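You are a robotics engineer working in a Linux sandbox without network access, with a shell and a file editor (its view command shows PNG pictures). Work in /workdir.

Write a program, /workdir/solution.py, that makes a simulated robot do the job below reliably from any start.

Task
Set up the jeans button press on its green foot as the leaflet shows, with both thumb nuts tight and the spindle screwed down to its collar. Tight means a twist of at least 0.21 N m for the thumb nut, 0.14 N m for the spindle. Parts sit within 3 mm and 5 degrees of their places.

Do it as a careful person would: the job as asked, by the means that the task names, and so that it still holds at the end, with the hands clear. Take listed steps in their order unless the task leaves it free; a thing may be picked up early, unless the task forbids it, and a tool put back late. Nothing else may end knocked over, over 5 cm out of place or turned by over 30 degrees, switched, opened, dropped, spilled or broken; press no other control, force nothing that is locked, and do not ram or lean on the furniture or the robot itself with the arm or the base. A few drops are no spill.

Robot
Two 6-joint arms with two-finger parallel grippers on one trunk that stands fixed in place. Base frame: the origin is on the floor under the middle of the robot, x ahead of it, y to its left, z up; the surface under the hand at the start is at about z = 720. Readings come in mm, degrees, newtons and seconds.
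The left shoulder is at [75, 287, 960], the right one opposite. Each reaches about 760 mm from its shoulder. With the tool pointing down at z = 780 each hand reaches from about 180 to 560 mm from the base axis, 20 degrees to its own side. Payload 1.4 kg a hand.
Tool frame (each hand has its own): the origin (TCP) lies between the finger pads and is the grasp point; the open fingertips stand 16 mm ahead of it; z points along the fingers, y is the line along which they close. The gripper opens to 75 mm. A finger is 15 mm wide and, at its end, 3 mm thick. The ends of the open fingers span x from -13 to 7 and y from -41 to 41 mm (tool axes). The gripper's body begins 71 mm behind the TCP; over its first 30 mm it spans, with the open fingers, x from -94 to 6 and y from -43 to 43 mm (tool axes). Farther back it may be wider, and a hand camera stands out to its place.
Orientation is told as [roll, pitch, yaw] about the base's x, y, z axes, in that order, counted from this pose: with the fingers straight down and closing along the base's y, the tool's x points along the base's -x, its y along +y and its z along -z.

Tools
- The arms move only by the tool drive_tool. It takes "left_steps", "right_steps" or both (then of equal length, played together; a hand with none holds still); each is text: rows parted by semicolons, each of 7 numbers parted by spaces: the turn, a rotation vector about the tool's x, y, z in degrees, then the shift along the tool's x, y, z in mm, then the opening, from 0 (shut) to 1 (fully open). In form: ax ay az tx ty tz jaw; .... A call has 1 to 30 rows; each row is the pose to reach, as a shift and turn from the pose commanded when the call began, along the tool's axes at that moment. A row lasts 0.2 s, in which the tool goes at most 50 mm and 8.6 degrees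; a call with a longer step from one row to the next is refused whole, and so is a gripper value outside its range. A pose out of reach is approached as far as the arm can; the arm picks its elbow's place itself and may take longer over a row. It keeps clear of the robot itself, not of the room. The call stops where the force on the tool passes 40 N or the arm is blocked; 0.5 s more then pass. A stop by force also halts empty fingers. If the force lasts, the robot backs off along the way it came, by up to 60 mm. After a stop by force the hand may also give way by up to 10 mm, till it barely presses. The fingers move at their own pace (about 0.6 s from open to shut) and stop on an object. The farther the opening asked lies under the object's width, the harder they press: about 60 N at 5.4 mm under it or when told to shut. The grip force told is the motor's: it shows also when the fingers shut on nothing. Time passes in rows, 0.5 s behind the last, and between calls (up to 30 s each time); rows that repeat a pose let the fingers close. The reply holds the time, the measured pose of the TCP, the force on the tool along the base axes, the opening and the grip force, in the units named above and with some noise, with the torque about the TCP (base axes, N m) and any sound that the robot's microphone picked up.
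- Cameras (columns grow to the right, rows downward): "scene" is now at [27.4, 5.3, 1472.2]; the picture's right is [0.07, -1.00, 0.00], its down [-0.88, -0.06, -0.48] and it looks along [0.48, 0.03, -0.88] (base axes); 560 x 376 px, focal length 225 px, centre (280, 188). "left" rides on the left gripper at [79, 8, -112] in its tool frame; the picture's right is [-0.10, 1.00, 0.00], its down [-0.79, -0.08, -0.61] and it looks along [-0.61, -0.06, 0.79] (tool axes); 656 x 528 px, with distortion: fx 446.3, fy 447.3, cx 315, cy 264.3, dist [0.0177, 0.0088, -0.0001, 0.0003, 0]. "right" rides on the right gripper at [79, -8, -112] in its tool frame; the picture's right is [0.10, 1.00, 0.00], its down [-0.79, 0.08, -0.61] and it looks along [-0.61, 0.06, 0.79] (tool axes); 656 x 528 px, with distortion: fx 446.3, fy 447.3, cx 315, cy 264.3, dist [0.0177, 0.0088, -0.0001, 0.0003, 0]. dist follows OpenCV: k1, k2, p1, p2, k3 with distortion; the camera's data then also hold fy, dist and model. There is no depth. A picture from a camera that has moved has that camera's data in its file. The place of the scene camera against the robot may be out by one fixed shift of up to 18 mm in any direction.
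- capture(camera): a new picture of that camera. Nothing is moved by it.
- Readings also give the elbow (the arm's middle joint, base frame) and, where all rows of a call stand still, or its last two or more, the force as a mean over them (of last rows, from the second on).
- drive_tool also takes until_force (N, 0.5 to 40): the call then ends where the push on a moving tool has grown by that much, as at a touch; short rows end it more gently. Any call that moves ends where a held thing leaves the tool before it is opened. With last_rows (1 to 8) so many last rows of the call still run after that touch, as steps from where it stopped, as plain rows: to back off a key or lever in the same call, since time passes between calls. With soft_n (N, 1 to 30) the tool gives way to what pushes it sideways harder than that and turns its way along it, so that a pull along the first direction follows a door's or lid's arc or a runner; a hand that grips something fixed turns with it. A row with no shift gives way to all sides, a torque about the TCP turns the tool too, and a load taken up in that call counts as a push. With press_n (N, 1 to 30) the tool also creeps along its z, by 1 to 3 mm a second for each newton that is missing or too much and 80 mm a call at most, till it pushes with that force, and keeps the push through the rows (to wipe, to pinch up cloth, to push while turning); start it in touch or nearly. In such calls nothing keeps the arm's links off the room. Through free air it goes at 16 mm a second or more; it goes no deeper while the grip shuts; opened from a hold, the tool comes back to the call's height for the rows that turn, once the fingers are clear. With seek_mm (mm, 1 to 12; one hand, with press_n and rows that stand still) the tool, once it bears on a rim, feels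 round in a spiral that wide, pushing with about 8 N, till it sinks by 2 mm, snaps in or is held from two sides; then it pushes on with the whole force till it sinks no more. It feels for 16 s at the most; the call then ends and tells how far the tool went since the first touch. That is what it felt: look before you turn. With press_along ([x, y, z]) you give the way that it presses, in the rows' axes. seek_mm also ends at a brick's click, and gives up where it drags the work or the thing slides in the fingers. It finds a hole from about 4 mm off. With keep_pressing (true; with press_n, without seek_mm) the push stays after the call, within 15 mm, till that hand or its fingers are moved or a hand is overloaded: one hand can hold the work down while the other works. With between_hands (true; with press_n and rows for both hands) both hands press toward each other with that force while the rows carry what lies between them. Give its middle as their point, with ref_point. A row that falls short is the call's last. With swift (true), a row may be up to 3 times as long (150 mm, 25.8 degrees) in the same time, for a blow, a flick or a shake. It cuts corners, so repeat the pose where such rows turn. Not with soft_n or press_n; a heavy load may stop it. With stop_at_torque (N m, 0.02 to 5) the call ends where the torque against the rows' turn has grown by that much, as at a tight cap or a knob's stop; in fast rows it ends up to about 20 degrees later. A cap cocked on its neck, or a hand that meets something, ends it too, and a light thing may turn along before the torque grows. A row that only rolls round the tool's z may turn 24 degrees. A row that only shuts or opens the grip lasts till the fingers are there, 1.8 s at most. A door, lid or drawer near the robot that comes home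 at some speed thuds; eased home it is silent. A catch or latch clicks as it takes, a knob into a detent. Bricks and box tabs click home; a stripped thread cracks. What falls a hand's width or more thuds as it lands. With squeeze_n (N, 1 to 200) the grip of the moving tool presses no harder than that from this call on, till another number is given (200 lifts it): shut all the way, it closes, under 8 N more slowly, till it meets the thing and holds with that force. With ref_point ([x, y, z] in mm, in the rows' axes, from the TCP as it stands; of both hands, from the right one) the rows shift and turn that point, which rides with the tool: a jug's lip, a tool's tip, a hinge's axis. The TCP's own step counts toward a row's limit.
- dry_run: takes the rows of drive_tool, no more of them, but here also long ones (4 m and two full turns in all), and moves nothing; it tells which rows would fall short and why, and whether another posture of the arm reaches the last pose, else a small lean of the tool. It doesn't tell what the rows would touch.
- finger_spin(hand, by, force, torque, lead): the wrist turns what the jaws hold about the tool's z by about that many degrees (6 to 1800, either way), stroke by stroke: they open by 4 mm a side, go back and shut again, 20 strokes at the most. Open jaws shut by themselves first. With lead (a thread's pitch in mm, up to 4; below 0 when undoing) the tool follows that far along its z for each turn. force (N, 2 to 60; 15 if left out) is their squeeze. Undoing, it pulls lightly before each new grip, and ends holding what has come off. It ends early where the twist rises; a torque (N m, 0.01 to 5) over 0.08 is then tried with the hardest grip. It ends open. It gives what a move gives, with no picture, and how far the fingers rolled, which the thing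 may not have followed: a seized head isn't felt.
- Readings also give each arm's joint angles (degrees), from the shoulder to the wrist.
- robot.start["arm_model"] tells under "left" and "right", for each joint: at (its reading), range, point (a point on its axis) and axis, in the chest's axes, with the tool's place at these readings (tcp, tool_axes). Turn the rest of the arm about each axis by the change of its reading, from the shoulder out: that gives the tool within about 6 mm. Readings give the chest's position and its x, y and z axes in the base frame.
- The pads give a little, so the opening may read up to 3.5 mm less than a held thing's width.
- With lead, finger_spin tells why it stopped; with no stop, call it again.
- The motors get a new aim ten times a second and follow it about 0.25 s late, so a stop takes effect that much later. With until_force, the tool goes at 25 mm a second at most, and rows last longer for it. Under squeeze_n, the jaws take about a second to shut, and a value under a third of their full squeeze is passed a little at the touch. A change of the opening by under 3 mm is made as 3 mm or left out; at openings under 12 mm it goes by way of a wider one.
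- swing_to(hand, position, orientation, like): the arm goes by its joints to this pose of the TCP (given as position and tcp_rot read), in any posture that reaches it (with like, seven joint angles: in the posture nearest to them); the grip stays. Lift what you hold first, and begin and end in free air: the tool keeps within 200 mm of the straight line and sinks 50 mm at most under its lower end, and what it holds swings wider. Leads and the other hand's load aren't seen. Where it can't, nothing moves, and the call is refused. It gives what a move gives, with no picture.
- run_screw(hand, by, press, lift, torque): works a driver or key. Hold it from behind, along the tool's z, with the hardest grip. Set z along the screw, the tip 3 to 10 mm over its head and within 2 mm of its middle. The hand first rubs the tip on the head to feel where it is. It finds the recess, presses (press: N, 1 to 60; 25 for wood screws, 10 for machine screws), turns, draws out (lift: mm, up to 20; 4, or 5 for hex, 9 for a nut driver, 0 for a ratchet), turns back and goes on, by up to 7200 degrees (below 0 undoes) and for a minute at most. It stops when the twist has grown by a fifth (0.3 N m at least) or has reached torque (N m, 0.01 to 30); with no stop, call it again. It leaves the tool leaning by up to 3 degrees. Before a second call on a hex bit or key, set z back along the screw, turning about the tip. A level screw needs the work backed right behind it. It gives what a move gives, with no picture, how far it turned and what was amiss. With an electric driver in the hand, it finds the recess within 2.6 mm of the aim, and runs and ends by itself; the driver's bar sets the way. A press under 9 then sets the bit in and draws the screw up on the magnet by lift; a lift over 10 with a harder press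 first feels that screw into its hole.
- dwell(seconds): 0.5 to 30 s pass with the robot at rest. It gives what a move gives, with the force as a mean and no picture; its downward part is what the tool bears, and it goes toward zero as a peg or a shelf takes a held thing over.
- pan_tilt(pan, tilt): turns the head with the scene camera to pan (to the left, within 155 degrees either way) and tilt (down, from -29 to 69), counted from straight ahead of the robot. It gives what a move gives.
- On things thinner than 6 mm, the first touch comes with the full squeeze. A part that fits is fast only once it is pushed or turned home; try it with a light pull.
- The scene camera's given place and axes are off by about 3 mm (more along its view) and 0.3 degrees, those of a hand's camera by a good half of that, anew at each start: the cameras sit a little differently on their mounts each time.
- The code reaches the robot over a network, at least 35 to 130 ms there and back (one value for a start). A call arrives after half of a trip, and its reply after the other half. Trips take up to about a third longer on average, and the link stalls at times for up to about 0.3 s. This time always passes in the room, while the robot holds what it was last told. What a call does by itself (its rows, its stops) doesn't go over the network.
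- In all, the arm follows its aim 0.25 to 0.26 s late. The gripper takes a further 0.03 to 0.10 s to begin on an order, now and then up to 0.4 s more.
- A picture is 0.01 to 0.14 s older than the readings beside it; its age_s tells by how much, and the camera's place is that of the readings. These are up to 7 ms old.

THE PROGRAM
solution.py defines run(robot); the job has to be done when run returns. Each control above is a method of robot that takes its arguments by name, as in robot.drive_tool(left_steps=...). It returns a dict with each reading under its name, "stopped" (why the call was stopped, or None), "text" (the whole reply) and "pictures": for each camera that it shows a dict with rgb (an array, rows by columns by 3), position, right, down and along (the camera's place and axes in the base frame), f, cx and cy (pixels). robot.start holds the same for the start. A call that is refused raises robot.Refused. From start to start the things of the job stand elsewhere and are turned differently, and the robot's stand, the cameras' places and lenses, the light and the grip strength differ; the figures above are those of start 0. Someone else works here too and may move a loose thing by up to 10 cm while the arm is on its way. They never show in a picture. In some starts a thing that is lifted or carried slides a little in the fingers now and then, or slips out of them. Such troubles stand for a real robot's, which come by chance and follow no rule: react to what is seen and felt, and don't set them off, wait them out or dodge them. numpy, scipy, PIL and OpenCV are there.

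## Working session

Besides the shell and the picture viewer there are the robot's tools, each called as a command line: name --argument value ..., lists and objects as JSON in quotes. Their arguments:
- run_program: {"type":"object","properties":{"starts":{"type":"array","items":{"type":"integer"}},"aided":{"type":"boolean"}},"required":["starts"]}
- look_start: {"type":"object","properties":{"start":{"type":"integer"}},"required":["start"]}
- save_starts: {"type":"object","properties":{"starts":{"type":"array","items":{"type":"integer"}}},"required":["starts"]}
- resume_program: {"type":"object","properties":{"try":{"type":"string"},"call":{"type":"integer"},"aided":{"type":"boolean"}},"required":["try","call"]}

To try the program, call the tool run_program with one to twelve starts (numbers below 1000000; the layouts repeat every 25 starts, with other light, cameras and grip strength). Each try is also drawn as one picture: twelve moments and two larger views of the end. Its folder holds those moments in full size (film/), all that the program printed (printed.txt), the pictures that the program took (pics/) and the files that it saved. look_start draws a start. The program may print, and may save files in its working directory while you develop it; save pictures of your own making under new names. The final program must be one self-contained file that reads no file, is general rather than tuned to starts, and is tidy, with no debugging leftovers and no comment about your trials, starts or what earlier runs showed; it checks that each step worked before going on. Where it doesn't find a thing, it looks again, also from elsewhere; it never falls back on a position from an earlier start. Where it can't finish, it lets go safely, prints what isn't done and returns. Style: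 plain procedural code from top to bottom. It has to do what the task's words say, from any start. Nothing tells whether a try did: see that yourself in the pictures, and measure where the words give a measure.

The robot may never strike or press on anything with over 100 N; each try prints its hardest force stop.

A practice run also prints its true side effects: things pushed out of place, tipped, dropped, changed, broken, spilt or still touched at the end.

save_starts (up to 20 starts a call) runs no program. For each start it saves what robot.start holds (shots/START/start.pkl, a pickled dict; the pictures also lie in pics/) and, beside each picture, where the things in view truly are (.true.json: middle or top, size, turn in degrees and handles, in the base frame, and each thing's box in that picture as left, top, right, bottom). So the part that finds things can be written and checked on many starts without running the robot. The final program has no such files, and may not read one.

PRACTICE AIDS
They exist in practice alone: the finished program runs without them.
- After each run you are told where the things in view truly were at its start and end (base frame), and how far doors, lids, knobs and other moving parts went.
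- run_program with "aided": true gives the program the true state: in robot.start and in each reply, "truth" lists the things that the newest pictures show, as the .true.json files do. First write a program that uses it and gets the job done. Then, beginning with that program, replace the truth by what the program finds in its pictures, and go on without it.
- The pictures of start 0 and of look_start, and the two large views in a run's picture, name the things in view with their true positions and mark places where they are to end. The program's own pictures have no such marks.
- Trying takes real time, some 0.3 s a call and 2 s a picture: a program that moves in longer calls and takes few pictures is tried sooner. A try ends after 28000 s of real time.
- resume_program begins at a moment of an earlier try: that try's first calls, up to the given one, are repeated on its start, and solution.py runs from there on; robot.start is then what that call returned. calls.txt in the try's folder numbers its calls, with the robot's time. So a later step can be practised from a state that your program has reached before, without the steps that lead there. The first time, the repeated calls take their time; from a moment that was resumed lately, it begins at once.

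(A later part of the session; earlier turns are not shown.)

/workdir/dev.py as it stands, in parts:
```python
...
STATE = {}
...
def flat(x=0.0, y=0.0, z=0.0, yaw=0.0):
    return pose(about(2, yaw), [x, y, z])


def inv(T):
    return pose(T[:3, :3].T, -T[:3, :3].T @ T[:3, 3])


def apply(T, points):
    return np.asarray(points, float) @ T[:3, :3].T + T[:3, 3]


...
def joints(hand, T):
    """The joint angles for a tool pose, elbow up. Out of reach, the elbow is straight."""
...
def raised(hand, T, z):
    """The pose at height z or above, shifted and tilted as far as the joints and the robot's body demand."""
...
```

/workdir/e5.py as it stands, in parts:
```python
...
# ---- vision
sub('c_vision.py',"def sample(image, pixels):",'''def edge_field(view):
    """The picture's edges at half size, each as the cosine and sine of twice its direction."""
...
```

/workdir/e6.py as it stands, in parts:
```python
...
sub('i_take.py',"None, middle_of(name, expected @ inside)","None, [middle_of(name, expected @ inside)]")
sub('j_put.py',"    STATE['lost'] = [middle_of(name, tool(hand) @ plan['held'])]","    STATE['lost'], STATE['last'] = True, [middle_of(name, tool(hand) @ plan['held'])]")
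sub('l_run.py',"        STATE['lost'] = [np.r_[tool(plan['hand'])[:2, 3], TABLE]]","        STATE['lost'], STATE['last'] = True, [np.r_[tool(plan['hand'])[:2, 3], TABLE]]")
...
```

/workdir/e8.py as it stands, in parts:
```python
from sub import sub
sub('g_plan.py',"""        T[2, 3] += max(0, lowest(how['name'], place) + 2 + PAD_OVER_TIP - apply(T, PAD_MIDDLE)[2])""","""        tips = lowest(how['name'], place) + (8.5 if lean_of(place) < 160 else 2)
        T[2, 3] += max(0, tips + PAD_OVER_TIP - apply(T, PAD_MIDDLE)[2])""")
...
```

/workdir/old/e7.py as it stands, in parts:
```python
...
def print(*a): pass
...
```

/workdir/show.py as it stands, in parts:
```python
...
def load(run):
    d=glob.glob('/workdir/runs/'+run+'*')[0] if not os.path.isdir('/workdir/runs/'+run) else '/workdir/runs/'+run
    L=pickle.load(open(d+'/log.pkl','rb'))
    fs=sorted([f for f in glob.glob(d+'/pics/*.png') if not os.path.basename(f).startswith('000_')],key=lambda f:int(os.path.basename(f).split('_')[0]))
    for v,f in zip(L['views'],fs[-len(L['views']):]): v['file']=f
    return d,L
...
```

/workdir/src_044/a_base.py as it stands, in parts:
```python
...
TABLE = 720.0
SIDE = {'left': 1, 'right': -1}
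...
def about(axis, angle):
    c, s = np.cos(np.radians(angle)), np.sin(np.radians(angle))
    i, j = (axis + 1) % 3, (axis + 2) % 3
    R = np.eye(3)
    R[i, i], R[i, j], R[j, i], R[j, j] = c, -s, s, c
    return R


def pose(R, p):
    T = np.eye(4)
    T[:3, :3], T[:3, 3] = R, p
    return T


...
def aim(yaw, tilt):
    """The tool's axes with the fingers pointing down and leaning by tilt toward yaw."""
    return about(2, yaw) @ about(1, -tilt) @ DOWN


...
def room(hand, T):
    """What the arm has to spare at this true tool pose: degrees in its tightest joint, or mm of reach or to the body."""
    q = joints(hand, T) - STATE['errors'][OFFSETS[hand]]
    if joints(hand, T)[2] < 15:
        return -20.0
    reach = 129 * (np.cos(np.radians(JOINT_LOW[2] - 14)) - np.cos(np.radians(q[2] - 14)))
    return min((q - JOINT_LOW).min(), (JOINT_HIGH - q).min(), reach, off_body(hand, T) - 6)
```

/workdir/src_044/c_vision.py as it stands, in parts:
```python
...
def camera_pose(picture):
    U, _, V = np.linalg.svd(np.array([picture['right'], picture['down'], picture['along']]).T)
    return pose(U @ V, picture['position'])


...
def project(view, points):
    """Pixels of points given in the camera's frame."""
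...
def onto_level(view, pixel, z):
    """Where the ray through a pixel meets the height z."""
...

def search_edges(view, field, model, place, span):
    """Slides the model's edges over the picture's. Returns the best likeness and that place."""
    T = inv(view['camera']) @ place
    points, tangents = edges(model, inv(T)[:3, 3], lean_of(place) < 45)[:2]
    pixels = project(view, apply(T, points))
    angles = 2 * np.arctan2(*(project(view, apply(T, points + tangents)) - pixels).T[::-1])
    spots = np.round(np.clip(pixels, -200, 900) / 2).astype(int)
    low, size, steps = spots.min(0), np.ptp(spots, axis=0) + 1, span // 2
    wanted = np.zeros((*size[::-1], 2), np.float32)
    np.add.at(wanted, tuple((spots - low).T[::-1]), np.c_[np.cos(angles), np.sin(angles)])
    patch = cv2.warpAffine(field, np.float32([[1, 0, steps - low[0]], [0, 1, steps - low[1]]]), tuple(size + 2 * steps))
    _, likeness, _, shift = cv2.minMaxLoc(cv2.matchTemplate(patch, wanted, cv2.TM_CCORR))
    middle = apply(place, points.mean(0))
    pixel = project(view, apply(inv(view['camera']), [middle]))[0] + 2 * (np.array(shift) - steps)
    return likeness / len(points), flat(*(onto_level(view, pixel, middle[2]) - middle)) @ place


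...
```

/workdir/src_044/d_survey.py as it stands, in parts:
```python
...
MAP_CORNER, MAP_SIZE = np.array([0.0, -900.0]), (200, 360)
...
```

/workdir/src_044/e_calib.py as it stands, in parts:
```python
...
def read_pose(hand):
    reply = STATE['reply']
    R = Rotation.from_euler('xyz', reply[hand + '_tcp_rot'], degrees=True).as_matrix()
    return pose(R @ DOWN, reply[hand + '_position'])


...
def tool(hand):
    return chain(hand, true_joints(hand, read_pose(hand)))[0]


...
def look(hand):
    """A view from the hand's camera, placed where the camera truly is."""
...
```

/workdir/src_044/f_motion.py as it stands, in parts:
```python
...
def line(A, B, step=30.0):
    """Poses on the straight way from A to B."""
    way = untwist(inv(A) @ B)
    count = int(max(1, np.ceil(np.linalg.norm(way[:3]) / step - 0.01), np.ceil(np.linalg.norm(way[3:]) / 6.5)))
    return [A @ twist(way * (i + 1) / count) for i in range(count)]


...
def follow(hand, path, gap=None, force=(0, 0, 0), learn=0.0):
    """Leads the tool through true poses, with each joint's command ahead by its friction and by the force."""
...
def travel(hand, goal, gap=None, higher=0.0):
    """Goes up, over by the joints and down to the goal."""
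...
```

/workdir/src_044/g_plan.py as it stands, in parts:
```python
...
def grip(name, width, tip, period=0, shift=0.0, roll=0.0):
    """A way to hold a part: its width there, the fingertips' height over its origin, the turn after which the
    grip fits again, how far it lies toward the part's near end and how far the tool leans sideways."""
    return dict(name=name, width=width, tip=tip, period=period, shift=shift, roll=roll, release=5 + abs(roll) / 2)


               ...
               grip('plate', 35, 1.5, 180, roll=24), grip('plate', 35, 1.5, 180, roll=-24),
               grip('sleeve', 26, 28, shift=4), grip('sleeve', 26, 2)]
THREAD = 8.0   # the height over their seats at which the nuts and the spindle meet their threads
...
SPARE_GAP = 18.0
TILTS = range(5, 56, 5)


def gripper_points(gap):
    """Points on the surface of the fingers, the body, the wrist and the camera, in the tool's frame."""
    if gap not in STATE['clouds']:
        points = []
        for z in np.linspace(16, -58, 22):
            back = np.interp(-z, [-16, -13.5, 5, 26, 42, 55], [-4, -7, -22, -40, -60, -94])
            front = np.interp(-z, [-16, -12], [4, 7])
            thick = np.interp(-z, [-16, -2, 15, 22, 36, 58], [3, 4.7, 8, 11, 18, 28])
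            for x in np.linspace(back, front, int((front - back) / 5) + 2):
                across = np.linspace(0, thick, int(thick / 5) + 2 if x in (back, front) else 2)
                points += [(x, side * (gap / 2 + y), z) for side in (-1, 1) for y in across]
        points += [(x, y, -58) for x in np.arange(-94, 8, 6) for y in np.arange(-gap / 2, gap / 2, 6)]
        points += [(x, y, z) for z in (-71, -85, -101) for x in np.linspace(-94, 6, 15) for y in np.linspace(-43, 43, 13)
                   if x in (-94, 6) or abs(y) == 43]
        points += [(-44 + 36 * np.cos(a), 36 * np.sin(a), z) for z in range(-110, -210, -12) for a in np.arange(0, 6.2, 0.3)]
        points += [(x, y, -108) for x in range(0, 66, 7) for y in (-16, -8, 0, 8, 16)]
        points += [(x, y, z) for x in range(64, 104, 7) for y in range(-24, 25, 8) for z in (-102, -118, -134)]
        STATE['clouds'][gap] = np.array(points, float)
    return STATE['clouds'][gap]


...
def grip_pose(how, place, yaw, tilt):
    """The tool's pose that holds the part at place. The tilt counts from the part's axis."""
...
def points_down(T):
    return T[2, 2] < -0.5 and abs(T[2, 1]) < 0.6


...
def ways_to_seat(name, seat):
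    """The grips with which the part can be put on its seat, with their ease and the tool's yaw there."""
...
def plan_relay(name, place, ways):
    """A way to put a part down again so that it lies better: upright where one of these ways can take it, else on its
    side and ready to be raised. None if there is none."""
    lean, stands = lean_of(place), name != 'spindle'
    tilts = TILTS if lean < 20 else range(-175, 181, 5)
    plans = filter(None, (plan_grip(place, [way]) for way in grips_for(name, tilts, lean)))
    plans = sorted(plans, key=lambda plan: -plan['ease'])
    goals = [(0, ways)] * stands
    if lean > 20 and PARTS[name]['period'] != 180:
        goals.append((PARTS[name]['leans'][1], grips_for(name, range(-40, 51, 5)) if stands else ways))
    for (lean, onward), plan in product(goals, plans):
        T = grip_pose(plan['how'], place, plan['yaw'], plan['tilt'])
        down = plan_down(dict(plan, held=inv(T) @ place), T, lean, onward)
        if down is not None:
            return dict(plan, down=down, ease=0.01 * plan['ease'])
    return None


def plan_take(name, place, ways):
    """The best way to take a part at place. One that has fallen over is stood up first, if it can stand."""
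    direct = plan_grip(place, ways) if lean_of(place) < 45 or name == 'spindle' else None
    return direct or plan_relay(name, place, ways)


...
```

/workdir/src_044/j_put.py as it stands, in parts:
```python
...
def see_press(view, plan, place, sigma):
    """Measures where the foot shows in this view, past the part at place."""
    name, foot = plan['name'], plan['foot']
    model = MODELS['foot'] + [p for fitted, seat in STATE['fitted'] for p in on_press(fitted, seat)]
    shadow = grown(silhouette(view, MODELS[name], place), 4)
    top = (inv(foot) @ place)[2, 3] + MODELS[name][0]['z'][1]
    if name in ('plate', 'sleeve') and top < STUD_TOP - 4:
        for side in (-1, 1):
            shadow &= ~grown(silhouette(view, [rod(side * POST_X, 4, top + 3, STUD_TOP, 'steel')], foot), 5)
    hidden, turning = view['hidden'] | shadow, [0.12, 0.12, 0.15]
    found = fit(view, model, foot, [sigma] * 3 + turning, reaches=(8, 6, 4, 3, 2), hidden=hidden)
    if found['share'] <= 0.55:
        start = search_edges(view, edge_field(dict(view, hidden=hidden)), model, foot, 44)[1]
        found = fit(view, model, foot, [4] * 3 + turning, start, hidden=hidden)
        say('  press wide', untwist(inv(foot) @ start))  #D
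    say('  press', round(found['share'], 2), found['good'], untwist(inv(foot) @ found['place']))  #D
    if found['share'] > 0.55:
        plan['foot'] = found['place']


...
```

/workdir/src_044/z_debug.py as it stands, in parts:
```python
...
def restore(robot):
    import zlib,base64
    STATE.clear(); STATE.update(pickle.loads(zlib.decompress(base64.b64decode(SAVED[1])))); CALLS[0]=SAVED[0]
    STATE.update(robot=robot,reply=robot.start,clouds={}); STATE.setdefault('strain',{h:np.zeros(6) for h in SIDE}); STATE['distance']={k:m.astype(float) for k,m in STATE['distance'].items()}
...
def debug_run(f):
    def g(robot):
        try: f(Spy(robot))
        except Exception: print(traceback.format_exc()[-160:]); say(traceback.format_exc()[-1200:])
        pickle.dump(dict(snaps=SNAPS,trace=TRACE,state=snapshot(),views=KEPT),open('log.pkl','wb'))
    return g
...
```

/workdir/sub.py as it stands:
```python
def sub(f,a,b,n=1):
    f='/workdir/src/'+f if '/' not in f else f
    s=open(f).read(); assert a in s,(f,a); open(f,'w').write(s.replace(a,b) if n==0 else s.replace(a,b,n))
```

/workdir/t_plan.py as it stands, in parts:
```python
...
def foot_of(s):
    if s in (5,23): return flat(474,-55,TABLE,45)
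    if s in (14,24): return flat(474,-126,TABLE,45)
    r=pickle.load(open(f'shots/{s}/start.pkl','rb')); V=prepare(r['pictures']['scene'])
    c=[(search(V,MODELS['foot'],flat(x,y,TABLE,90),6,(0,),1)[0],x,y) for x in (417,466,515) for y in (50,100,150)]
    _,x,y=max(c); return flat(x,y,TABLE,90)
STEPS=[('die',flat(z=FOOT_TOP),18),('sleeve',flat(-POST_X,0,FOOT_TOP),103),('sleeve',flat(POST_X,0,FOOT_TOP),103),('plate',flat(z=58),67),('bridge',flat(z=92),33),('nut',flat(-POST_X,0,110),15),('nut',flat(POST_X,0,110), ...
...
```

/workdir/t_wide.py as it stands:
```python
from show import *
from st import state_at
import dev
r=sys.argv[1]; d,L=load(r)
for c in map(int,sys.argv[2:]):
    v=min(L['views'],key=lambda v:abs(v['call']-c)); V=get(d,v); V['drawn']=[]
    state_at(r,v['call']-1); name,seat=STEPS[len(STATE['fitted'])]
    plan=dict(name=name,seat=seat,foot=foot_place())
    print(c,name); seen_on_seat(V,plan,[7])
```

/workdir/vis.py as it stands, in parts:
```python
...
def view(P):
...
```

View /workdir/runs/044_start3/film.png

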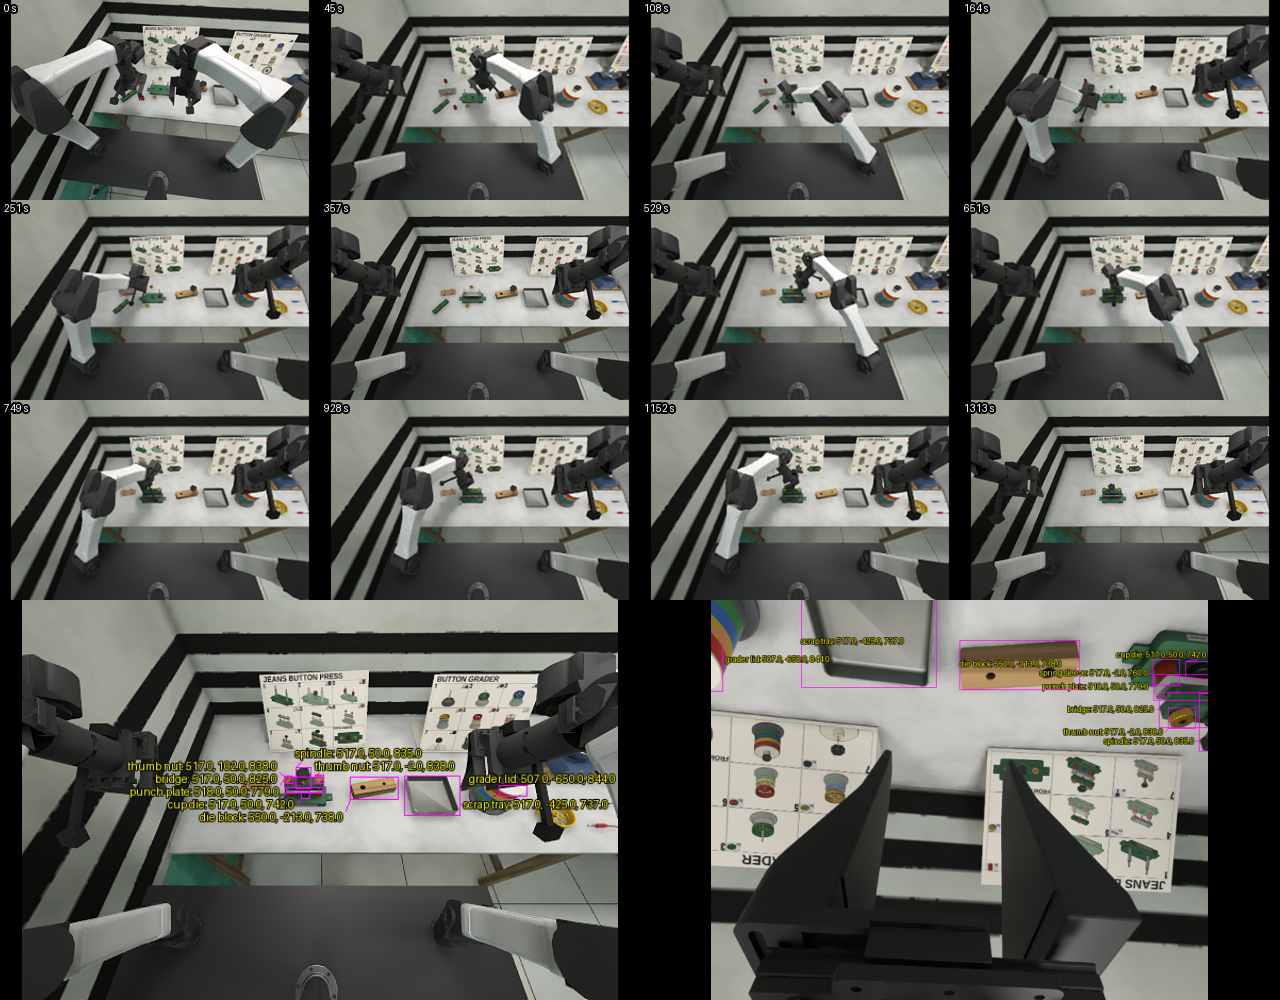

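```bash
cd /workdir; grep -n -B14 -A12 "TROUBLE bridge" runs/044_start3/debug.txt | cut -c1-210; grep -n -B8 -A10 "TROUBLE nut" runs/044_start3/debug.txt | cut -c1-210;  grep -n -B5 -A3 "TROUBLE die" runs/044_start[36]/debug.txt | cut -c1-230
```

```text
132-[237 322]   sunk to -1 rise 0.63 xy [ 0.1 -0.6] lag [-0.  -0.2 -0.9 -1.3 -1.  -0.4] T 0.0 F -2.6 gap 31.7 55.9
133-[240 326]   in hand plate 0.83 72 [-0.1 -0.1  0.  -0.1  0.   0.1] y 0.3
134-[240 326]   press 0.72 129 [-0.1  0.4 -0.6  0.1 -0.1 -0. ]
135-[240 326]   pushed rise -0.05 xy [ 0.1 -0.5] lag [-0.   0.9 -0.8 -0.   0.1 -0.3] T -0.02 F 0.4 gap 31.7 56.3
136-[245 330]   press 0.82 174 [-1.  -0.8  1.5 -0.2  0.1  0.1]
137-[245 330]   seen plate 0.86 89 [ 0.3 -0.9 -0.4 -0.4  0.4 -0.1] TRUE [([518.0, 50.0, 779.0], -90.0, 0)]
138-[245 330] FITTED plate 0
139-[247 334] survey bridge 0.95 [436. 270.] nut 0.88 [620.  54.] nut 0.80 [440.  76.] block 0.92 [ 543. -228.] rest 0.94 [565. 241.]
140-[247 334] plan {'name': 'bridge', 'hand': 'left', 'tilt': 35, 'ease': 0.64, 'seat_yaw': 268.56, 'yaw': 318.0} [32, 4, 180, 0.0, 0.0, 5.0]
141-[251 340]   near 0.87 [(0.85, 266), (0.85, 266)] [445.2 270.9 718.4] [-6.4 -6.5 -1.6 -0.  -0.1 -0.1]
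142-[254 344]   near 0.9 [(0.8, 194), (0.79, 193)] [444.3 272.3 718.4] [ 1.6 -0.4  0.   0.  -0.   0.4]
143-[256 346]     down 0 [-0.6  0.5 -0.7] 0.23
144-[257 348]   gripped 32.0 55.8 [ 1.1 -0.2  0.1  0.   0.2 -0.1]
145-[258 349]   STOP stopped in row 3 (left hand): the held thing left the tool; the commanded pose is now the measured one left joints allow a turn about the tool's z of: [80.0, -160.0] | stopped in row 3 (lef
146:[258 349] TROUBLE bridge the left hand was stopped: stopped in row 3 (left hand): the held thing left the tool; the commanded pose is now the measured one [([446.0, 279.0, 733.0], -40.0, 0)]
147-[265 357] survey bridge 0.96 [437. 273.] nut 0.88 [620.  54.] nut 0.80 [440.  76.] block 0.92 [ 543. -228.] rest 0.94 [571. 237.]
148-[269 363]   any bridge [455.1 277.  720. ] [(np.float64(1.74), 1, -1), (np.float64(1.74), 1, -2), (np.float64(1.74), 1, -1), (np.float64(1.73), 1, -1)]
149-[272 370]   any bridge [444.5 274.9 728.6] [(np.float64(1.67), 1, 0), (np.float64(1.67), 1, 0), (np.float64(1.67), 1, 0), (np.float64(1.67), 1, 0)]
150-[272 370]   best 3.4 [444.6 278.3 730.6] lean 1.5 low 720.14 TRUE [([446.0, 283.0, 733.0], -39.0, 0)]
151-[272 370] plan {'name': 'bridge', 'hand': 'left', 'tilt': 45, 'ease': 0.54, 'seat_yaw': 268.56, 'yaw': 319.32} [32, 4, 180, 0.0, 0.0, 5.0]
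152-[275 379]   near 0.89 [(0.76, 266), (0.76, 265)] [445.2 274.9 719. ] [-2.7  2.1 -1.   0.1 -0.1  0.3]
153-[278 384]   near 0.9 [(0.68, 166), (0.71, 173)] [445.1 275.2 717.8] [ 0.3 -0.1 -1.2 -0.  -0.2  0.3]
154-[280 387]     down 0 [-0.3  0.4 -0.4] 0.65
155-[281 388]   gripped 32.0 55.9 [-0.2  0.4  0.1  0.1  0.3  0.5]
156-[284 391]   in hand bridge 0.7 129 [-0.8 -0.4  0.8  0.1  0.5 -0.2] y -0.1
157-[287 396]   in hand bridge 0.75 140 [ 0.3 -0.6 -1.6 -0.5  0.2  0.4] y 0.5
158-[287 396]   press 0.77 72 [-0.7  1.3  1.1  0.  -0.  -0. ]
224-[447 683]   press 0.75 241 [ 1.8  1.2  0.5 -0.   0.  -0.1]
225-[447 683]   seen nut 0.74 88 [ 0.1  0.9  0.6 -1.   0.1  0. ] TRUE [([517.0, -2.0, 838.0], 68.0, 0)]
226-[447 683] FITTED nut 0
227-[449 686] survey nut 0.71 [620.  54.] block 0.92 [ 543. -228.] rest 0.94 [565. 241.]
228-[449 686] plan {'name': 'nut', 'hand': 'left', 'tilt': 40, 'ease': 0.64, 'seat_yaw': 45.26, 'yaw': 310.0} [28, 5.5, 0, 0.0, 0.0, 5.0]
229-[453 693]   near 0.9 [(0.9, 107), (0.9, 107)] [618.4  51.1 720.2] [-2.1 -2.9  0.2  0.   0.  -0. ]
230-[456 696]   near 0.87 [(0.81, 96), (0.81, 96)] [617.7  51.3 719.8] [-0.7  0.2 -0.3 -0.   0.  -0. ]
231-[461 705]     down 3 [ 3.3 -1.1  5.1] 0.46
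232:[461 705] TROUBLE nut the fingers did not get round it [([626.0, 65.0, 728.0], 127.0, 0), ([517.0, -2.0, 838.0], 68.0, 0)]
233-[463 710] survey nut 0.90 [618.  51.] block 0.92 [ 543. -228.] rest 0.94 [570. 238.]
234-[463 710] plan {'name': 'nut', 'hand': 'left', 'tilt': 40, 'ease': 0.45, 'seat_yaw': 45.26, 'yaw': 309.98} [28, 5.5, 0, 0.0, 0.0, 5.0]
235-[467 717]   near 0.91 [(0.9, 107), (0.9, 107)] [618.7  51.8 719.8] [ 1.   0.5  0.   0.   0.  -0. ]
236-[470 721]   near 0.87 [(0.79, 93), (0.79, 93)] [619.1  54.3 719.8] [ 0.4  2.5 -0.1 -0.  -0.   0. ]
237-[475 729]     down 3 [-3.3  1.6 -3.3] 0.67
238-[476 731]   gripped 27.4 27.5 [ 3.7 -0.9  1.4  0.2  0.2  0. ]
239-[479 734]   in hand nut 0.85 61 [-0.7  0.1  0.1 -0.9 -0.7  0. ] y 0.4
240-[482 740]   in hand nut 0.76 55 [-0.1 -0.1  0.1 -0.2  0.1  0. ] y 0.3
241-[482 740]   press 0.62 151 [-0.6 -0.5 -0.4  0.  -0.1 -0.1]
242-[483 742]     down 0 [ 0.6 -0.5  1.2] 0.31
runs/044_start3/debug.txt-46-[90 132]   press 0.3 110 [  1.4 -15.5   0.1   0.   -0.   -0. ]
runs/044_start3/debug.txt-47-[90 132]   seen die 0.33 33 [-0.2 -0.7 -1.3  1.4 -0.3  0. ] TRUE [([517.0, 50.0, 742.0], -89.0, 0)]
runs/044_start3/debug.txt-48-[92 134]   press wide [  0.4 -16.    0.    0.    0.    0. ]
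runs/044_start3/debug.txt-49-[92 134]   press 0.29 106 [  1.3 -15.5   0.2   0.   -0.   -0. ]
runs/044_start3/debug.txt-50-[92 134]   seen die 0.39 39 [-0.4 -0.8 -1.8  1.3  0.2  0. ] TRUE [([517.0, 50.0, 742.0], -89.0, 0)]
runs/044_start3/debug.txt:51:[92 134] TROUBLE die it is not to be seen in its place [([517.0, 50.0, 742.0], -89.0, 0), ([550.0, -213.0, 738.0], -78.0, 0)]
runs/044_start3/debug.txt-52-[97 144]   press 0.85 512 [-0.4  0.2 -0.  -0.  -0.  -0. ]
runs/044_start3/debug.txt-53-[97 144]   seen die 0.89 90 [ 0.1  0.3  0.7 -0.4  0.   0. ] TRUE [([517.0, 50.0, 742.0], -89.0, 0)]
runs/044_start3/debug.txt-54-[97 144] FITTED die 1
--
runs/044_start6/debug.txt-36-[79 117]   press 0.51 151 [-1.5 -8.3  1.8  0.   0.1  0. ]
runs/044_start6/debug.txt-37-[79 117]   seen die 0.38 38 [ 1.5 -1.2  1.3 -0.5  0.3  0. ] TRUE [([517.0, 50.0, 742.0], -30.0, 0)]
runs/044_start6/debug.txt-38-[81 119]   press wide [  0.3 -11.3   0.    0.    0.    0. ]
runs/044_start6/debug.txt-39-[81 119]   press 0.5 150 [-1.6 -8.2  1.9  0.1  0.1  0. ]
runs/044_start6/debug.txt-40-[81 119]   seen die 0.4 40 [ 1.5 -1.   1.3 -0.5 -0.1 -0. ] TRUE [([517.0, 50.0, 742.0], -30.0, 0)]
runs/044_start6/debug.txt:41:[81 119] TROUBLE die it is not to be seen in its place [([517.0, 50.0, 742.0], -30.0, 0), ([528.0, -239.0, 738.0], -78.0, 0)]
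runs/044_start6/debug.txt-42-[84 124]   press 0.83 499 [ 0.9  0.3 -1.1  0.1  0.1  0.1]
runs/044_start6/debug.txt-43-[84 124]   seen die 0.79 80 [ 0.2 -0.3 -0.  -0.5 -0.3 -0. ] TRUE [([517.0, 50.0, 742.0], -30.0, 0)]
runs/044_start6/debug.txt-44-[84 124] FITTED die 1
```

```bash
cd /workdir; sed -n 25,47p runs/044_start3/debug.txt | cut -c1-200; cat tr2.py; python3 tr2.py 044_start3 456 477; python3 show.py 044_start3 66 85 90 456
```

```text
[64 98]   press 0.78 327 [-0.5  0.6 -0.6  0.   0.1 -0. ]
[66 102]     down 1 [0.6 0.9 1.1] 0.55
[68 103]   in hand die 0.8 74 [ 0.  -0.3  0.   0.1 -0.   0. ] y 0.1
[68 103]   press 0.83 297 [ 0.7  0.5  0.2  0.   0.  -0. ]
[68 103]    lined [-0.7 -0.2 -1.   0.   0.1  0.2]
[71 106]   sunk to 5 rise 10.64 xy [1.3 1. ] lag [-0.2  0.9  0.5 -1.9  0.4 -0. ] T 0.01 F 3.3 gap 27.1 55.8
[71 106]   ways [11.9  0.   0.   7.4 13.   7.5  0.   0. ]
[73 110]     down 1 [1.3 4.1 3.3] 0.76
[75 111]   in hand die 0.75 70 [ 0.   0.   0.   0.  -0.1  0. ] y 0.1
[75 111]   press 0.83 304 [-1.  -1.  -0.2  0.  -0.1 -0.1]
[75 111]    lined [-0.7 -4.3 -3.  -0.1  0.  -0.1]
[77 115]     down 1 [1.1 0.6 3. ] 0.42
[78 117]    slide rise 8.39 xy [-0.9 -0.4] lag [-0.1  1.6 -0.2  0.4  0.3 -0.2] T 0.04 F 4.0 gap 27.1 56.7
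[79 119]    slide rise 7.18 xy [-4.7  2.5] lag [ 0.8  0.2  1.4  2.5  0.1 -0. ] T 0.12 F -0.2 gap 27.1 55.7
[80 121]    slide rise 3.71 xy [-3.8  2.9] lag [ 0.4 -0.4  1.5  3.1  1.5  0.6] T -0.09 F -2.4 gap 27.1 55.6
[81 123]    slide rise -1.44 xy [-2.7  1.5] lag [-0.1  1.1 -0.1  3.2  1.4 -0.1] T -0.03 F 1.6 gap 27.1 55.5
[82 125]   sunk to -1 rise -0.42 xy [ 0.5 -0.6] lag [-0.2  0.6 -0.6 -0.6 -0.4  0.4] T 0.03 F 1.5 gap 27.1 55.8
[85 128]   in hand die 0.54 50 [-0.1 -0.3 -0.   0.1  0.   0. ] y 0.2
[85 128]   press 0.79 240 [-0.1  0.9 -2.2  0.1  0.  -0. ]
[85 128]   pushed rise -0.67 xy [-0.3  0.1] lag [-0.2  2.1  1.3  1.2  1.3  0.3] T -0.06 F 6.5 gap 27.1 56.6
[90 132]   press wide [  1.  -15.9   0.    0.    0.    0. ]
[90 132]   press 0.3 110 [  1.4 -15.5   0.1   0.   -0.   -0. ]
[90 132]   seen die 0.33 33 [-0.2 -0.7 -1.3  1.4 -0.3  0. ] TRUE [([517.0, 50.0, 742.0], -89.0, 0)]
from dev import *
import sys
L=pickle.load(open('runs/%s/log.pkl'%sys.argv[1],'rb')); STATE.update(L['state'])
for t in L['trace']:
    if int(sys.argv[2])<=t['call']<=int(sys.argv[3]):
        h=t['hand']; S=pickle.loads(L['snaps'][t['call']]) if t['call'] in L['snaps'] else STATE
        print(t['call'],h[0],'tool',t['tool'][:3,3],'q',joints(h,t['read']).round(),'lag',joints(h,t['cmd'])-joints(h,t['read']),'bias',S['bias'][h],'F',t['F'],t['gap'],t['options'],(t['stopped'] or '')[:30])
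457 l tool [613.7  55.1 762.7] q [-20.  66.  58.  20. -17. -19.] lag [-0.1  0.8  0.8 -1.   0.1  0.2] bias [-0.  -0.   0.  -0.2 -0.1 -0.1] F [0.9, 0.5, 1.5] 45.9 {} 
458 l tool [612.6  56.1 738.9] q [-20.  69.  59.  16. -17. -20.] lag [-0.1  1.  -0.1 -0.4  0.2 -0.5] bias [-0.   0.1 -0.5 -0.  -0.1 -0.1] F [-3.2, -0.6, 1.8] 45.9 {} 
459 l tool [616.9  54.8 742.6] q [-20.  69.  57.  17. -17. -20.] lag [-0.1  0.8 -0.3 -0.8  0.1 -0.1] bias [-0.   0.1 -0.1 -0.2 -0.1 -0.1] F [-7.1, 2.7, 1.3] 45.9 {} 
460 l tool [613.2  55.7 737.3] q [-20.  69.  59.  16. -17. -20.] lag [-0.1  0.9 -0.2  0.   0.   0.5] bias [-0.   0.1 -0.4  0.1 -0.1 -0. ] F [2.0, -0.5, 0.1] 45.9 {} 
461 l tool [617.6  54.2 745.1] q [-20.  69.  57.  17. -17. -20.] lag [-0.1  0.9  0.1 -1.   0.1  0.3] bias [-0.   0.1  0.1 -0.2 -0.1 -0. ] F [-6.8, 2.7, 2.3] 45.9 {} 
462 l tool [ 301.2  338.3 1091.1] q [ 11. -14.  92.  77.  -3.  -6.] lag [ 0.6 -0.2  0.4  0.9  0.3  0.1] bias [ 0.1  0.2  0.   0.  -0.2 -0.1] F [0.2, -1.5, -0.7] 45.9 {} 
465 l tool [530.   99.1 890.2] q [-22.  57.  40.  68.   1.   2.] lag [-0.3  0.4  0.3 -0.8  0.4  0.5] bias [-0.  -0.1  0.3 -0.1 -0.   0. ] F [-1.1, 0.7, 1.3] 74.9 {} 
468 l tool [612.   55.7 782.2] q [-20.  64.  57.  23. -17. -20.] lag [ 0.3  0.9  0.7 -1.5 -0.6 -0.3] bias [ 0.  -0.1  0.2 -0.4 -0.   0. ] F [-4.7, 1.4, 1.5] 74.9 {} 
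471 l tool [614.   58.5 761.4] q [-19.  66.  58.  20. -18. -20.] lag [ 0.2  0.8  0.6 -1.1 -0.3 -0.2] bias [-0.  -0.   0.2 -0.5  0.   0.1] F [-1.2, 0.5, 1.3] 45.9 {} 
472 l tool [617.4  58.1 742.6] q [-19.  69.  58.  17. -17. -20.] lag [ 0.2  1.  -0.4 -0.7  0.2 -0.3] bias [-0.   0.2  0.1 -0.3 -0.2  0.1] F [-3.2, 1.4, 1.8] 45.9 {} 
473 l tool [611.9  60.  736.3] q [-19.  69.  59.  17. -17. -19.] lag [ 0.1  1.1 -0.1 -0.8  0.3  0.3] bias [-0.   0.2 -0.3 -0.3 -0.2 -0. ] F [-3.0, 1.3, 4.7] 45.5 {} 
474 l tool [619.5  56.  744.8] q [-19.  69.  57.  17. -18. -20.] lag [ 0.2  1.  -0.  -0.8 -0.5 -0.3] bias [-0.   0.2  0.1 -0.3 -0.1  0. ] F [2.0, -0.9, 0.6] 45.9 {} 
475 l tool [612.6  59.8 736.7] q [-19.  69.  58.  17. -17. -20.] lag [ 0.2  1.1  0.  -0.9  0.3 -0.2] bias [-0.   0.2 -0.2 -0.4 -0.1  0. ] F [-6.2, 1.7, 3.6] 45.5 {} 
476 l tool [613.9  59.2 736.5] q [-19.  69.  58.  16. -17. -20.] lag [ 0.1  0.9  0.1 -0.4  0.5 -0.2] bias [-0.   0.2 -0.2 -0.4 -0.1  0. ] F [-4.3, 1.6, 2.2] 27.4 {'squeeze_n': 30} 
477 l tool [615.5  59.9 754.2] q [-19.  68.  57.  19. -17. -20.] lag [ 0.1 -1.8  0.  -0.4  0.2 -0.1] bias [-0.  -0.   0.1 -0.4 -0.1  0. ] F [8.7, -2.8, -3.8] 27.4 {} 
```

View /workdir/v/a.png

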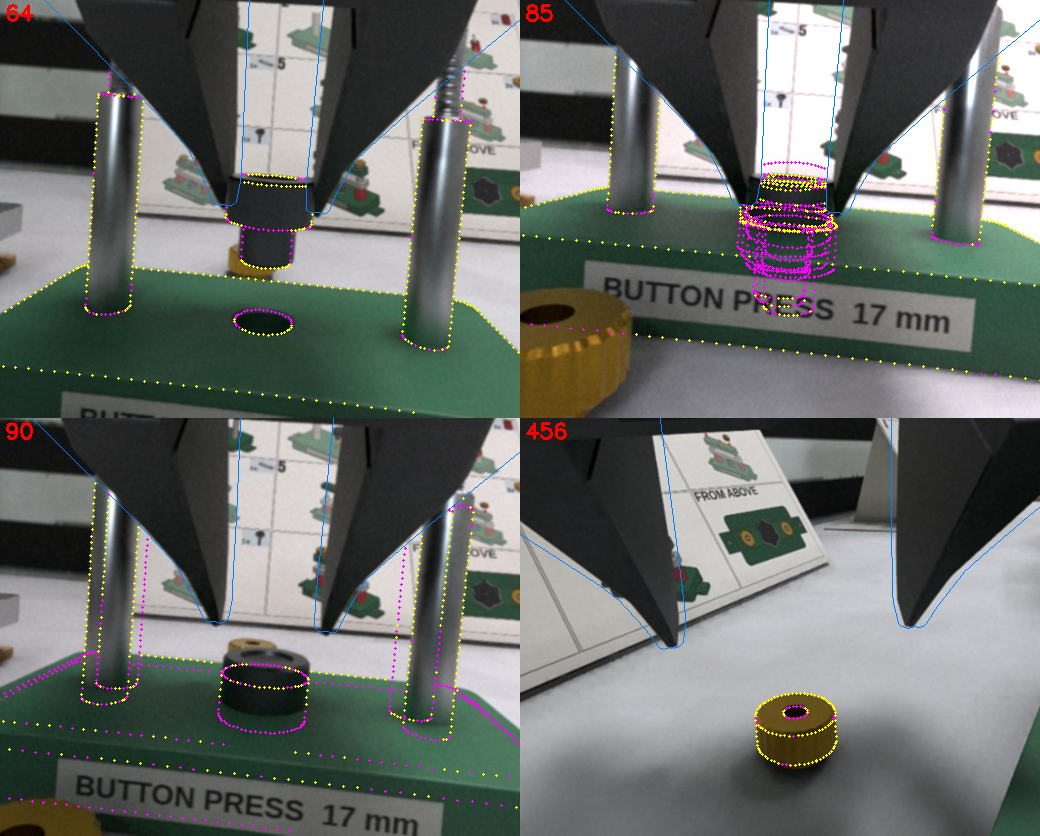

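```bash
cd /workdir; cat > e9.py <<'E'
from sub import sub
sub('c_vision.py','''def search_edges(view, field, model, place, span):
    """Slides the model's edges over the picture's. Returns the best likeness and that place."""
''','''def search_edges(view, field, model, place, span, level=True):
    """Slides the model's edges over the picture's, at its level or else across the view. Returns the best
    likeness and that place."""
''')
sub('c_vision.py','''    middle = apply(place, points.mean(0))
    pixel = project(view, apply(inv(view['camera']), [middle]))[0] + 2 * (np.array(shift) - steps)
    return likeness / len(points), flat(*(onto_level(view, pixel, middle[2]) - middle)) @ place
''','''    middle, shift = points.mean(0), 2 * (np.array(shift) - steps)
    if level:
        way = onto_level(view, project(view, apply(T, [middle]))[0] + shift, apply(place, middle)[2]) - apply(place, middle)
    else:
        way = view['camera'][:3, :2] @ (shift / view['f']) * apply(T, middle)[2]
    return likeness / len(points), flat(*way) @ place
''')
sub('j_put.py',"model, foot, 44)[1]","model, foot, 44, level=False)[1]")
E
python3 e9.py; python3 build.py; sed -i 's/seen_on_seat(V,plan,\[7\])/seen_on_seat(V,plan,[7 if name=="nut" else 0])/' t_wide.py; python3 t_wide.py 043_start6 405 413;  python3 t_wide.py 044_start3 90 92;  python3 t_wide.py 044_start6 79
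cat > t_down.py <<'E'
from dev import *
import glob,re
rows=[]
for d in sorted(glob.glob('runs/04[34]_*')):
    L=pickle.load(open(d+'/log.pkl','rb')); STATE.update(L['state']); tr={t['call']:t for t in L['trace']}
    for l in open(d+'/debug.txt'):
        m=re.match(r'\[(\d+) \d+\]     down (\d) \[(.*)\]',l)
        if m:
            t=tr[int(m[1])]; h=t['hand']; e=np.array(m[3].split(),float); T=t['tool']
            dq=joints(h,T)-joints(h,raised(h,T,T[2,3]+10)); rows.append(np.r_[int(m[2]),np.hypot(*e[:2]),abs(e[2]),dq[1:4]])
R=np.array(rows); print(len(R))
for j,n in ((3,'J2'),(4,'J3'),(5,'J4')):
  for lo,hi in ((0,.2),(.2,.4),(.4,.7),(.7,1),(1,1.5),(1.5,9)):
    k=(abs(R[:,j])>=lo)&(abs(R[:,j])<hi)
    if k.sum(): print(n,lo,hi,k.sum(),'tries %.2f xy med %.2f 90%% %.2f  z med %.2f 90%% %.2f'%(R[k,0].mean()+1,np.median(R[k,1]),np.percentile(R[k,1],90),np.median(R[k,2]),np.percentile(R[k,2],90)))
E
python3 t_down.py
```

```text
2059 lines
405 nut
[0 0]   press wide [-3.7 -3.7  3.5  0.   0.   0. ]
[0 0]   press 0.77 266 [-3.4 -3.9  3.1 -0.   0.1 -0.1]
[0 0]   seen nut 0.77 91 [-1.1  0.4  7.4 -0.7 -0.2 -0. ] TRUE []
413 nut
[0 0]   press wide [-3.1 -3.1  2.8  0.   0.   0. ]
[0 0]   press 0.75 261 [-2.9 -3.1  2.9  0.   0.1 -0. ]
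[0 0]   seen nut 0.77 91 [-1.   0.4  7.3 -0.6 -0.5 -0. ] TRUE []
90 die
[0 0]   press 0.85 263 [-1.  -0.8  0.9 -0.  -0.  -0.1]
[0 0]   seen die 0.75 76 [-0.1 -0.3 -0.4  0.7 -0.1 -0. ] TRUE []
92 die
[0 0]   press 0.86 266 [-1.1 -0.8  1.  -0.  -0.  -0.1]
[0 0]   seen die 0.76 77 [-0.1 -0.5 -0.5  0.7 -0.2 -0. ] TRUE []
79 die
[0 0]   press 0.82 243 [ 0.2 -1.8  0.8 -0.   0.1  0.1]
[0 0]   seen die 0.88 89 [ 0.1  0.   0.2 -1.6  0.2 -0. ] TRUE []
527
J2 0 0.2 47 tries 1.74 xy med 0.82 90% 2.01  z med 1.30 90% 3.84
J2 0.2 0.4 45 tries 1.69 xy med 0.73 90% 1.42  z med 1.10 90% 3.02
J2 0.4 0.7 122 tries 1.75 xy med 0.84 90% 1.63  z med 1.05 90% 2.39
J2 0.7 1 109 tries 1.73 xy med 0.92 90% 1.93  z med 1.30 90% 2.70
J2 1 1.5 118 tries 2.05 xy med 0.94 90% 2.54  z med 1.00 90% 2.30
J2 1.5 9 86 tries 1.91 xy med 0.86 90% 2.28  z med 0.60 90% 1.60
J3 0 0.2 74 tries 2.07 xy med 1.08 90% 3.10  z med 0.80 90% 2.30
J3 0.2 0.4 80 tries 2.17 xy med 0.85 90% 1.76  z med 0.70 90% 1.70
J3 0.4 0.7 40 tries 1.62 xy med 0.94 90% 1.96  z med 0.95 90% 2.13
J3 0.7 1 38 tries 1.66 xy med 0.91 90% 2.17  z med 1.10 90% 2.63
J3 1 1.5 177 tries 1.75 xy med 0.89 90% 1.97  z med 1.10 90% 2.60
J3 1.5 9 118 tries 1.71 xy med 0.81 90% 1.70  z med 1.20 90% 3.53
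J4 1 1.5 58 tries 2.19 xy med 0.91 90% 2.00  z med 1.30 90% 3.00
J4 1.5 9 469 tries 1.79 xy med 0.89 90% 2.01  z med 0.90 90% 2.60
```

```bash
cd /workdir; grep -n "errors" runs/044_start0/debug.txt | cut -c1-60; cat > x18.py <<'E'
def run(robot):
    restore(robot); h='right'
    for tilt,roll in ((62,0),(72,0),(72,25),(72,-25)):
        R=aim(0,tilt)@about(2,roll); ball=(R@[89,0,-122])[2]-21
        T=pose(R,[620,-270,TABLE-ball+12]); travel(h,T,44); out=[]
        for k in range(1,15):
            G=flat(z=-2.5*k)@T
            if (G[2,3]<TABLE+22): break
            follow(h,[flat(z=1.2)@G,G]); U=tool(h)
            out.append('%.1f/%.1f/%.1f'%(G[2,3]-TABLE,U[2,3]-TABLE,apply(U,[89,0,-122])[2]-21-TABLE))
        print(tilt,roll,' '.join(out)); V=look(h)
        follow(h,line(tool(h),T,5))
run=debug_run(run)
E
python3 build.py x18.py at=044_start0:46
```

```text
14:[46 74] errors [ 1.  -0.8  1.1  2.6  0.9  4.3 -0.4 -0.8  
2074 lines
```

resume_program --try "044_start0" --call 46 --aided true

```text
start 0: the program ran to its end; ended at 158 s after 71 calls; force stops 0; side effects: none; picture: runs/045_start0/film.png
truly, at the start (base frame, mm): cup die middle [437.0, -98.0, 756.0], turned -97.0 degrees; punch plate middle [431.0, 342.0, 743.0], turned -79.0 degrees; bridge middle [257.0, 10.0, 733.0], turned 108.0 degrees; spring sleeve middle [541.0, 149.0, 738.0], turned 28.0 degrees; spring sleeve middle [396.0, 216.0, 738.0], turned -64.0 degrees; thumb nut middle [375.0, -266.0, 728.0], turned -21.0 degrees; thumb nut middle [299.0, -253.0, 728.0], turned 111.0 degrees; spindle middle [426.0, -183.0, 765.0], turned -97.0 degrees; die block middle [431.0, -143.0, 738.0], turned -97.0 degrees; scrap tray middle [417.0, -425.0, 737.0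], turned -90.0 degrees; plate rest middle [431.0, 342.0, 731.0], turned -79.0 degrees
truly, at the end (base frame, mm): cup die middle [437.0, -98.0, 756.0], turned -97.0 degrees; punch plate middle [431.0, 342.0, 743.0], turned -79.0 degrees; bridge middle [257.0, 10.0, 733.0], turned 108.0 degrees; spring sleeve middle [541.0, 149.0, 738.0], turned 28.0 degrees; spring sleeve middle [396.0, 216.0, 738.0], turned -64.0 degrees; thumb nut middle [375.0, -266.0, 728.0], turned -21.0 degrees; thumb nut middle [299.0, -253.0, 728.0], turned 111.0 degrees; spindle middle [426.0, -183.0, 765.0], turned -97.0 degrees; die block middle [431.0, -143.0, 738.0], turned -97.0 degrees; scrap tray middle [417.0, -425.0, 737.0], turned -90.0 degrees; leaflet middle [752.0, 8.0, 853.0], turned -85.0 degrees; plate rest middle [431.0, 342.0, 731.0], turned -79.0 degrees; leaflet middle [746.0, -650.0, 853.0], turned -90.0 degrees; cracked sieve middle [407.0, -650.0, 801.0], turned -90.0 degrees; blue sieve middle [407.0, -650.0, 780.0], turned -90.0 degrees; red sieve middle [407.0, -650.0, 822.0], turned -90.0 degrees
62 0 51.8/50.8/9.1 49.3/50.1/7.5 46.8/47.8/5.0 44.3/44.8/2.8 41.8/43.0/0.7 39.3/40.2/-2.1 36.8/39.5/-3.5 34.3/35.7/-7.3 31.8/33.7/-8.8 29.3/33.3/-9.2 26.8/33.3/-9.2 24.3/32.0/-9.8
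72 0 77.4/79.2/11.3 74.9/76.2/8.1 72.4/72.8/4.7 69.9/69.0/0.8 67.4/69.3/0.1 64.9/66.7/-1.8 62.4/64.4/-4.2 59.9/60.9/-7.0 57.4/59.6/-8.0 54.9/60.0/-8.1 52.4/59.9/-8.5 49.9/60.2/-8.5 47.4/59.9/-9.0 44.9/59.7/-9.2
72 25 69.5/71.1/9.9 67.0/68.3/7.2 64.5/66.9/5.8 62.0/64.3/3.4 59.5/62.7/1.8 57.0/58.7/-1.6 54.5/58.7/-2.9 52.0/58.4/-3.3 49.5/57.7/-4.0 47.0/57.2/-4.6 44.5/57.0/-4.9 42.0/57.1/-5.0 39.5/57.0/-5.4 37.0/57.0/-5.4
72 -25 69.5/72.5/11.5 67.0/71.1/9.8 64.5/65.7/4.7 62.0/63.5/2.4 59.5/60.4/-0.7 57.0/59.8/-1.3 54.5/56.7/-4.1 52.0/54.6/-7.1 49.5/52.5/-9.3 47.0/52.6/-9.3 44.5/52.3/-9.8 42.0/52.2/-9.8 39.5/52.3/-9.9 37.0/51.9/-10.3
```

```bash
cd /workdir; cat > e9.py <<'E'
from sub import sub
sub('g_plan.py',"        points += [(x, y, z) for x in range(64, 104, 7) for y in range(-24, 25, 8) for z in (-102, -118, -134)]\n",
"        points += [(86 + 10 * a - 7 * b, y, -121 + 7.6 * a + 9 * b) for a, b in product((-1, 0, 1), repeat=2) for y in range(-21, 22, 7)]\n")
sub('g_plan.py',"grip('sleeve', 26, 28, shift=4), grip('sleeve', 26, 2)]","grip('sleeve', 26, 28, shift=3), grip('sleeve', 26, 2), grip('nut', 28, 8.5, shift=3)]")
sub('g_plan.py',"TILTS = range(5, 56, 5)\n","TILTS, FAR_TILTS = [*range(5, 56, 5)], [58, 60, 62]\n")
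sub('g_plan.py',"T[2, 2] < -0.5 and","T[2, 2] < -0.45 and")
sub('g_plan.py',"tilts = TILTS if lean < 20","tilts = TILTS + FAR_TILTS if lean < 20")
E
python3 e9.py; python3 build.py; python3 t_plan2.py 24 14 23 5 1 6
cat > t_reach.py <<'E'
from t_plan import *
_r=pickle.load(open('shots/0/start.pkl','rb')); STATE['reply']=_r; STATE['mount']={h:inv(read_pose(h))@camera_pose(_r['pictures'][h]) for h in SIDE}; STATE['tried']=dict(take=[],turn=[])
STATE.update(errors=np.zeros(28),clouds={},fitted=[],foot=foot_of(14),distance={k:np.full(MAP_SIZE,500.) for k in ('thing','tall','edge')},taken=set(),loose=[])
for name,k in (('sleeve',1),('nut',5)):
  ways=ways_to_seat(name,STEPS[k][1])
  for R in (690,700,710,715,720,725,730,735,740):
    T=flat(60+R*np.cos(.24),-300+R*np.sin(.24),TABLE); p=plan_take(name,T,ways)
    print(name,R,p and (p['hand'],p['tilt'],p['how']['tip'],round(p['ease']*100,2),round(room(p['hand'],grip_pose(p['how'],T,p['yaw'],p['tilt'])),1),'down' in p and p['down'][:3,3]))
E
python3 t_reach.py
```

```text
2059 lines
24 die:r5/0.49(-90) sle:r35/0.79 sle:l60/0.00[26,0,0>[346.   4.]] pla:r50/0.11[32,57,0>] bri:r25/0.87 nut:r15/0.98{r15,200} nut:r20/0.91{r20,140} spi:r20/0.89{r15,120}
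14 die:r5/0.49(-90) sle:l40/0.71 sle:r45/0.64 pla:r40/0.19[35,0,-24>] bri:r35/0.68 nut:r15/0.98{r15,200} nut:r20/0.91{r20,140} spi:r20/0.93{r15,120}
23 die:r5/0.43(-90) sle:l30/0.87 sle:l30/0.87 pla:r50/0.18[32,48,0>] bri:l25/0.01[32,0,0>[347.  92.]] nut:r15/0.98{r15,200} nut:r25/0.77{r40,140} spi:r25/0.92{r15,120}
 5 die:r10/0.42(-90) sle:l30/0.87 sle:l30/0.86 pla:l30/0.20[35,0,-24>] bri:r35/0.00[28,0,0>[318. 116.]] nut:r15/0.98{r15,200} nut:r25/0.77{r40,140} spi:r25/0.88{r15,120}
 1 die:l50/0.40(-90) sle:l25/0.87 sle:l30/0.84 pla:l20/0.58 bri:l25/0.76 nut:l15/0.94{l15,160} nut:l15/0.96{l15,200} spi:r35/0.78{l15,120}
 6 die:r50/0.39(-90) sle:l30/0.87 sle:l25/0.87 pla:l20/0.11[35,0,24>] bri:l30/0.47 nut:r30/0.72{r45,140} nut:l45/0.38{l20,140} spi:r35/0.73{l25,120}
sleeve 690 ('right', 55, 23, np.float64(42.18), np.float64(20.3), False)
sleeve 700 ('right', 55, 23, np.float64(27.96), np.float64(10.8), False)
sleeve 710 ('right', 55, 23, np.float64(13.51), np.float64(1.1), False)
sleeve 715 ('right', 60, 23, np.float64(0.12), np.float64(9.5), array([346.3,  -3.9, 756.9]))
sleeve 720 ('right', 60, 23, np.float64(0.09), np.float64(4.6), array([346.3,  -3.9, 756.9]))
sleeve 725 ('right', 60, 28, np.float64(0.04), np.float64(3.1), array([343.1,  -7.1, 760.6]))
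sleeve 730 ('right', 62, 28, np.float64(0.02), np.float64(3.0), array([344.4,  -5.8, 761.9]))
sleeve 735 None
sleeve 740 None
nut 690 ('right', 50, 5.5, np.float64(21.0), np.float64(4.6), False)
nut 700 ('right', 55, 8.5, np.float64(7.7), np.float64(12.6), False)
nut 710 ('right', 55, 8.5, np.float64(4.09), np.float64(3.0), False)
nut 715 None
nut 720 None
nut 725 None
nut 730 None
nut 735 None
nut 740 None
```

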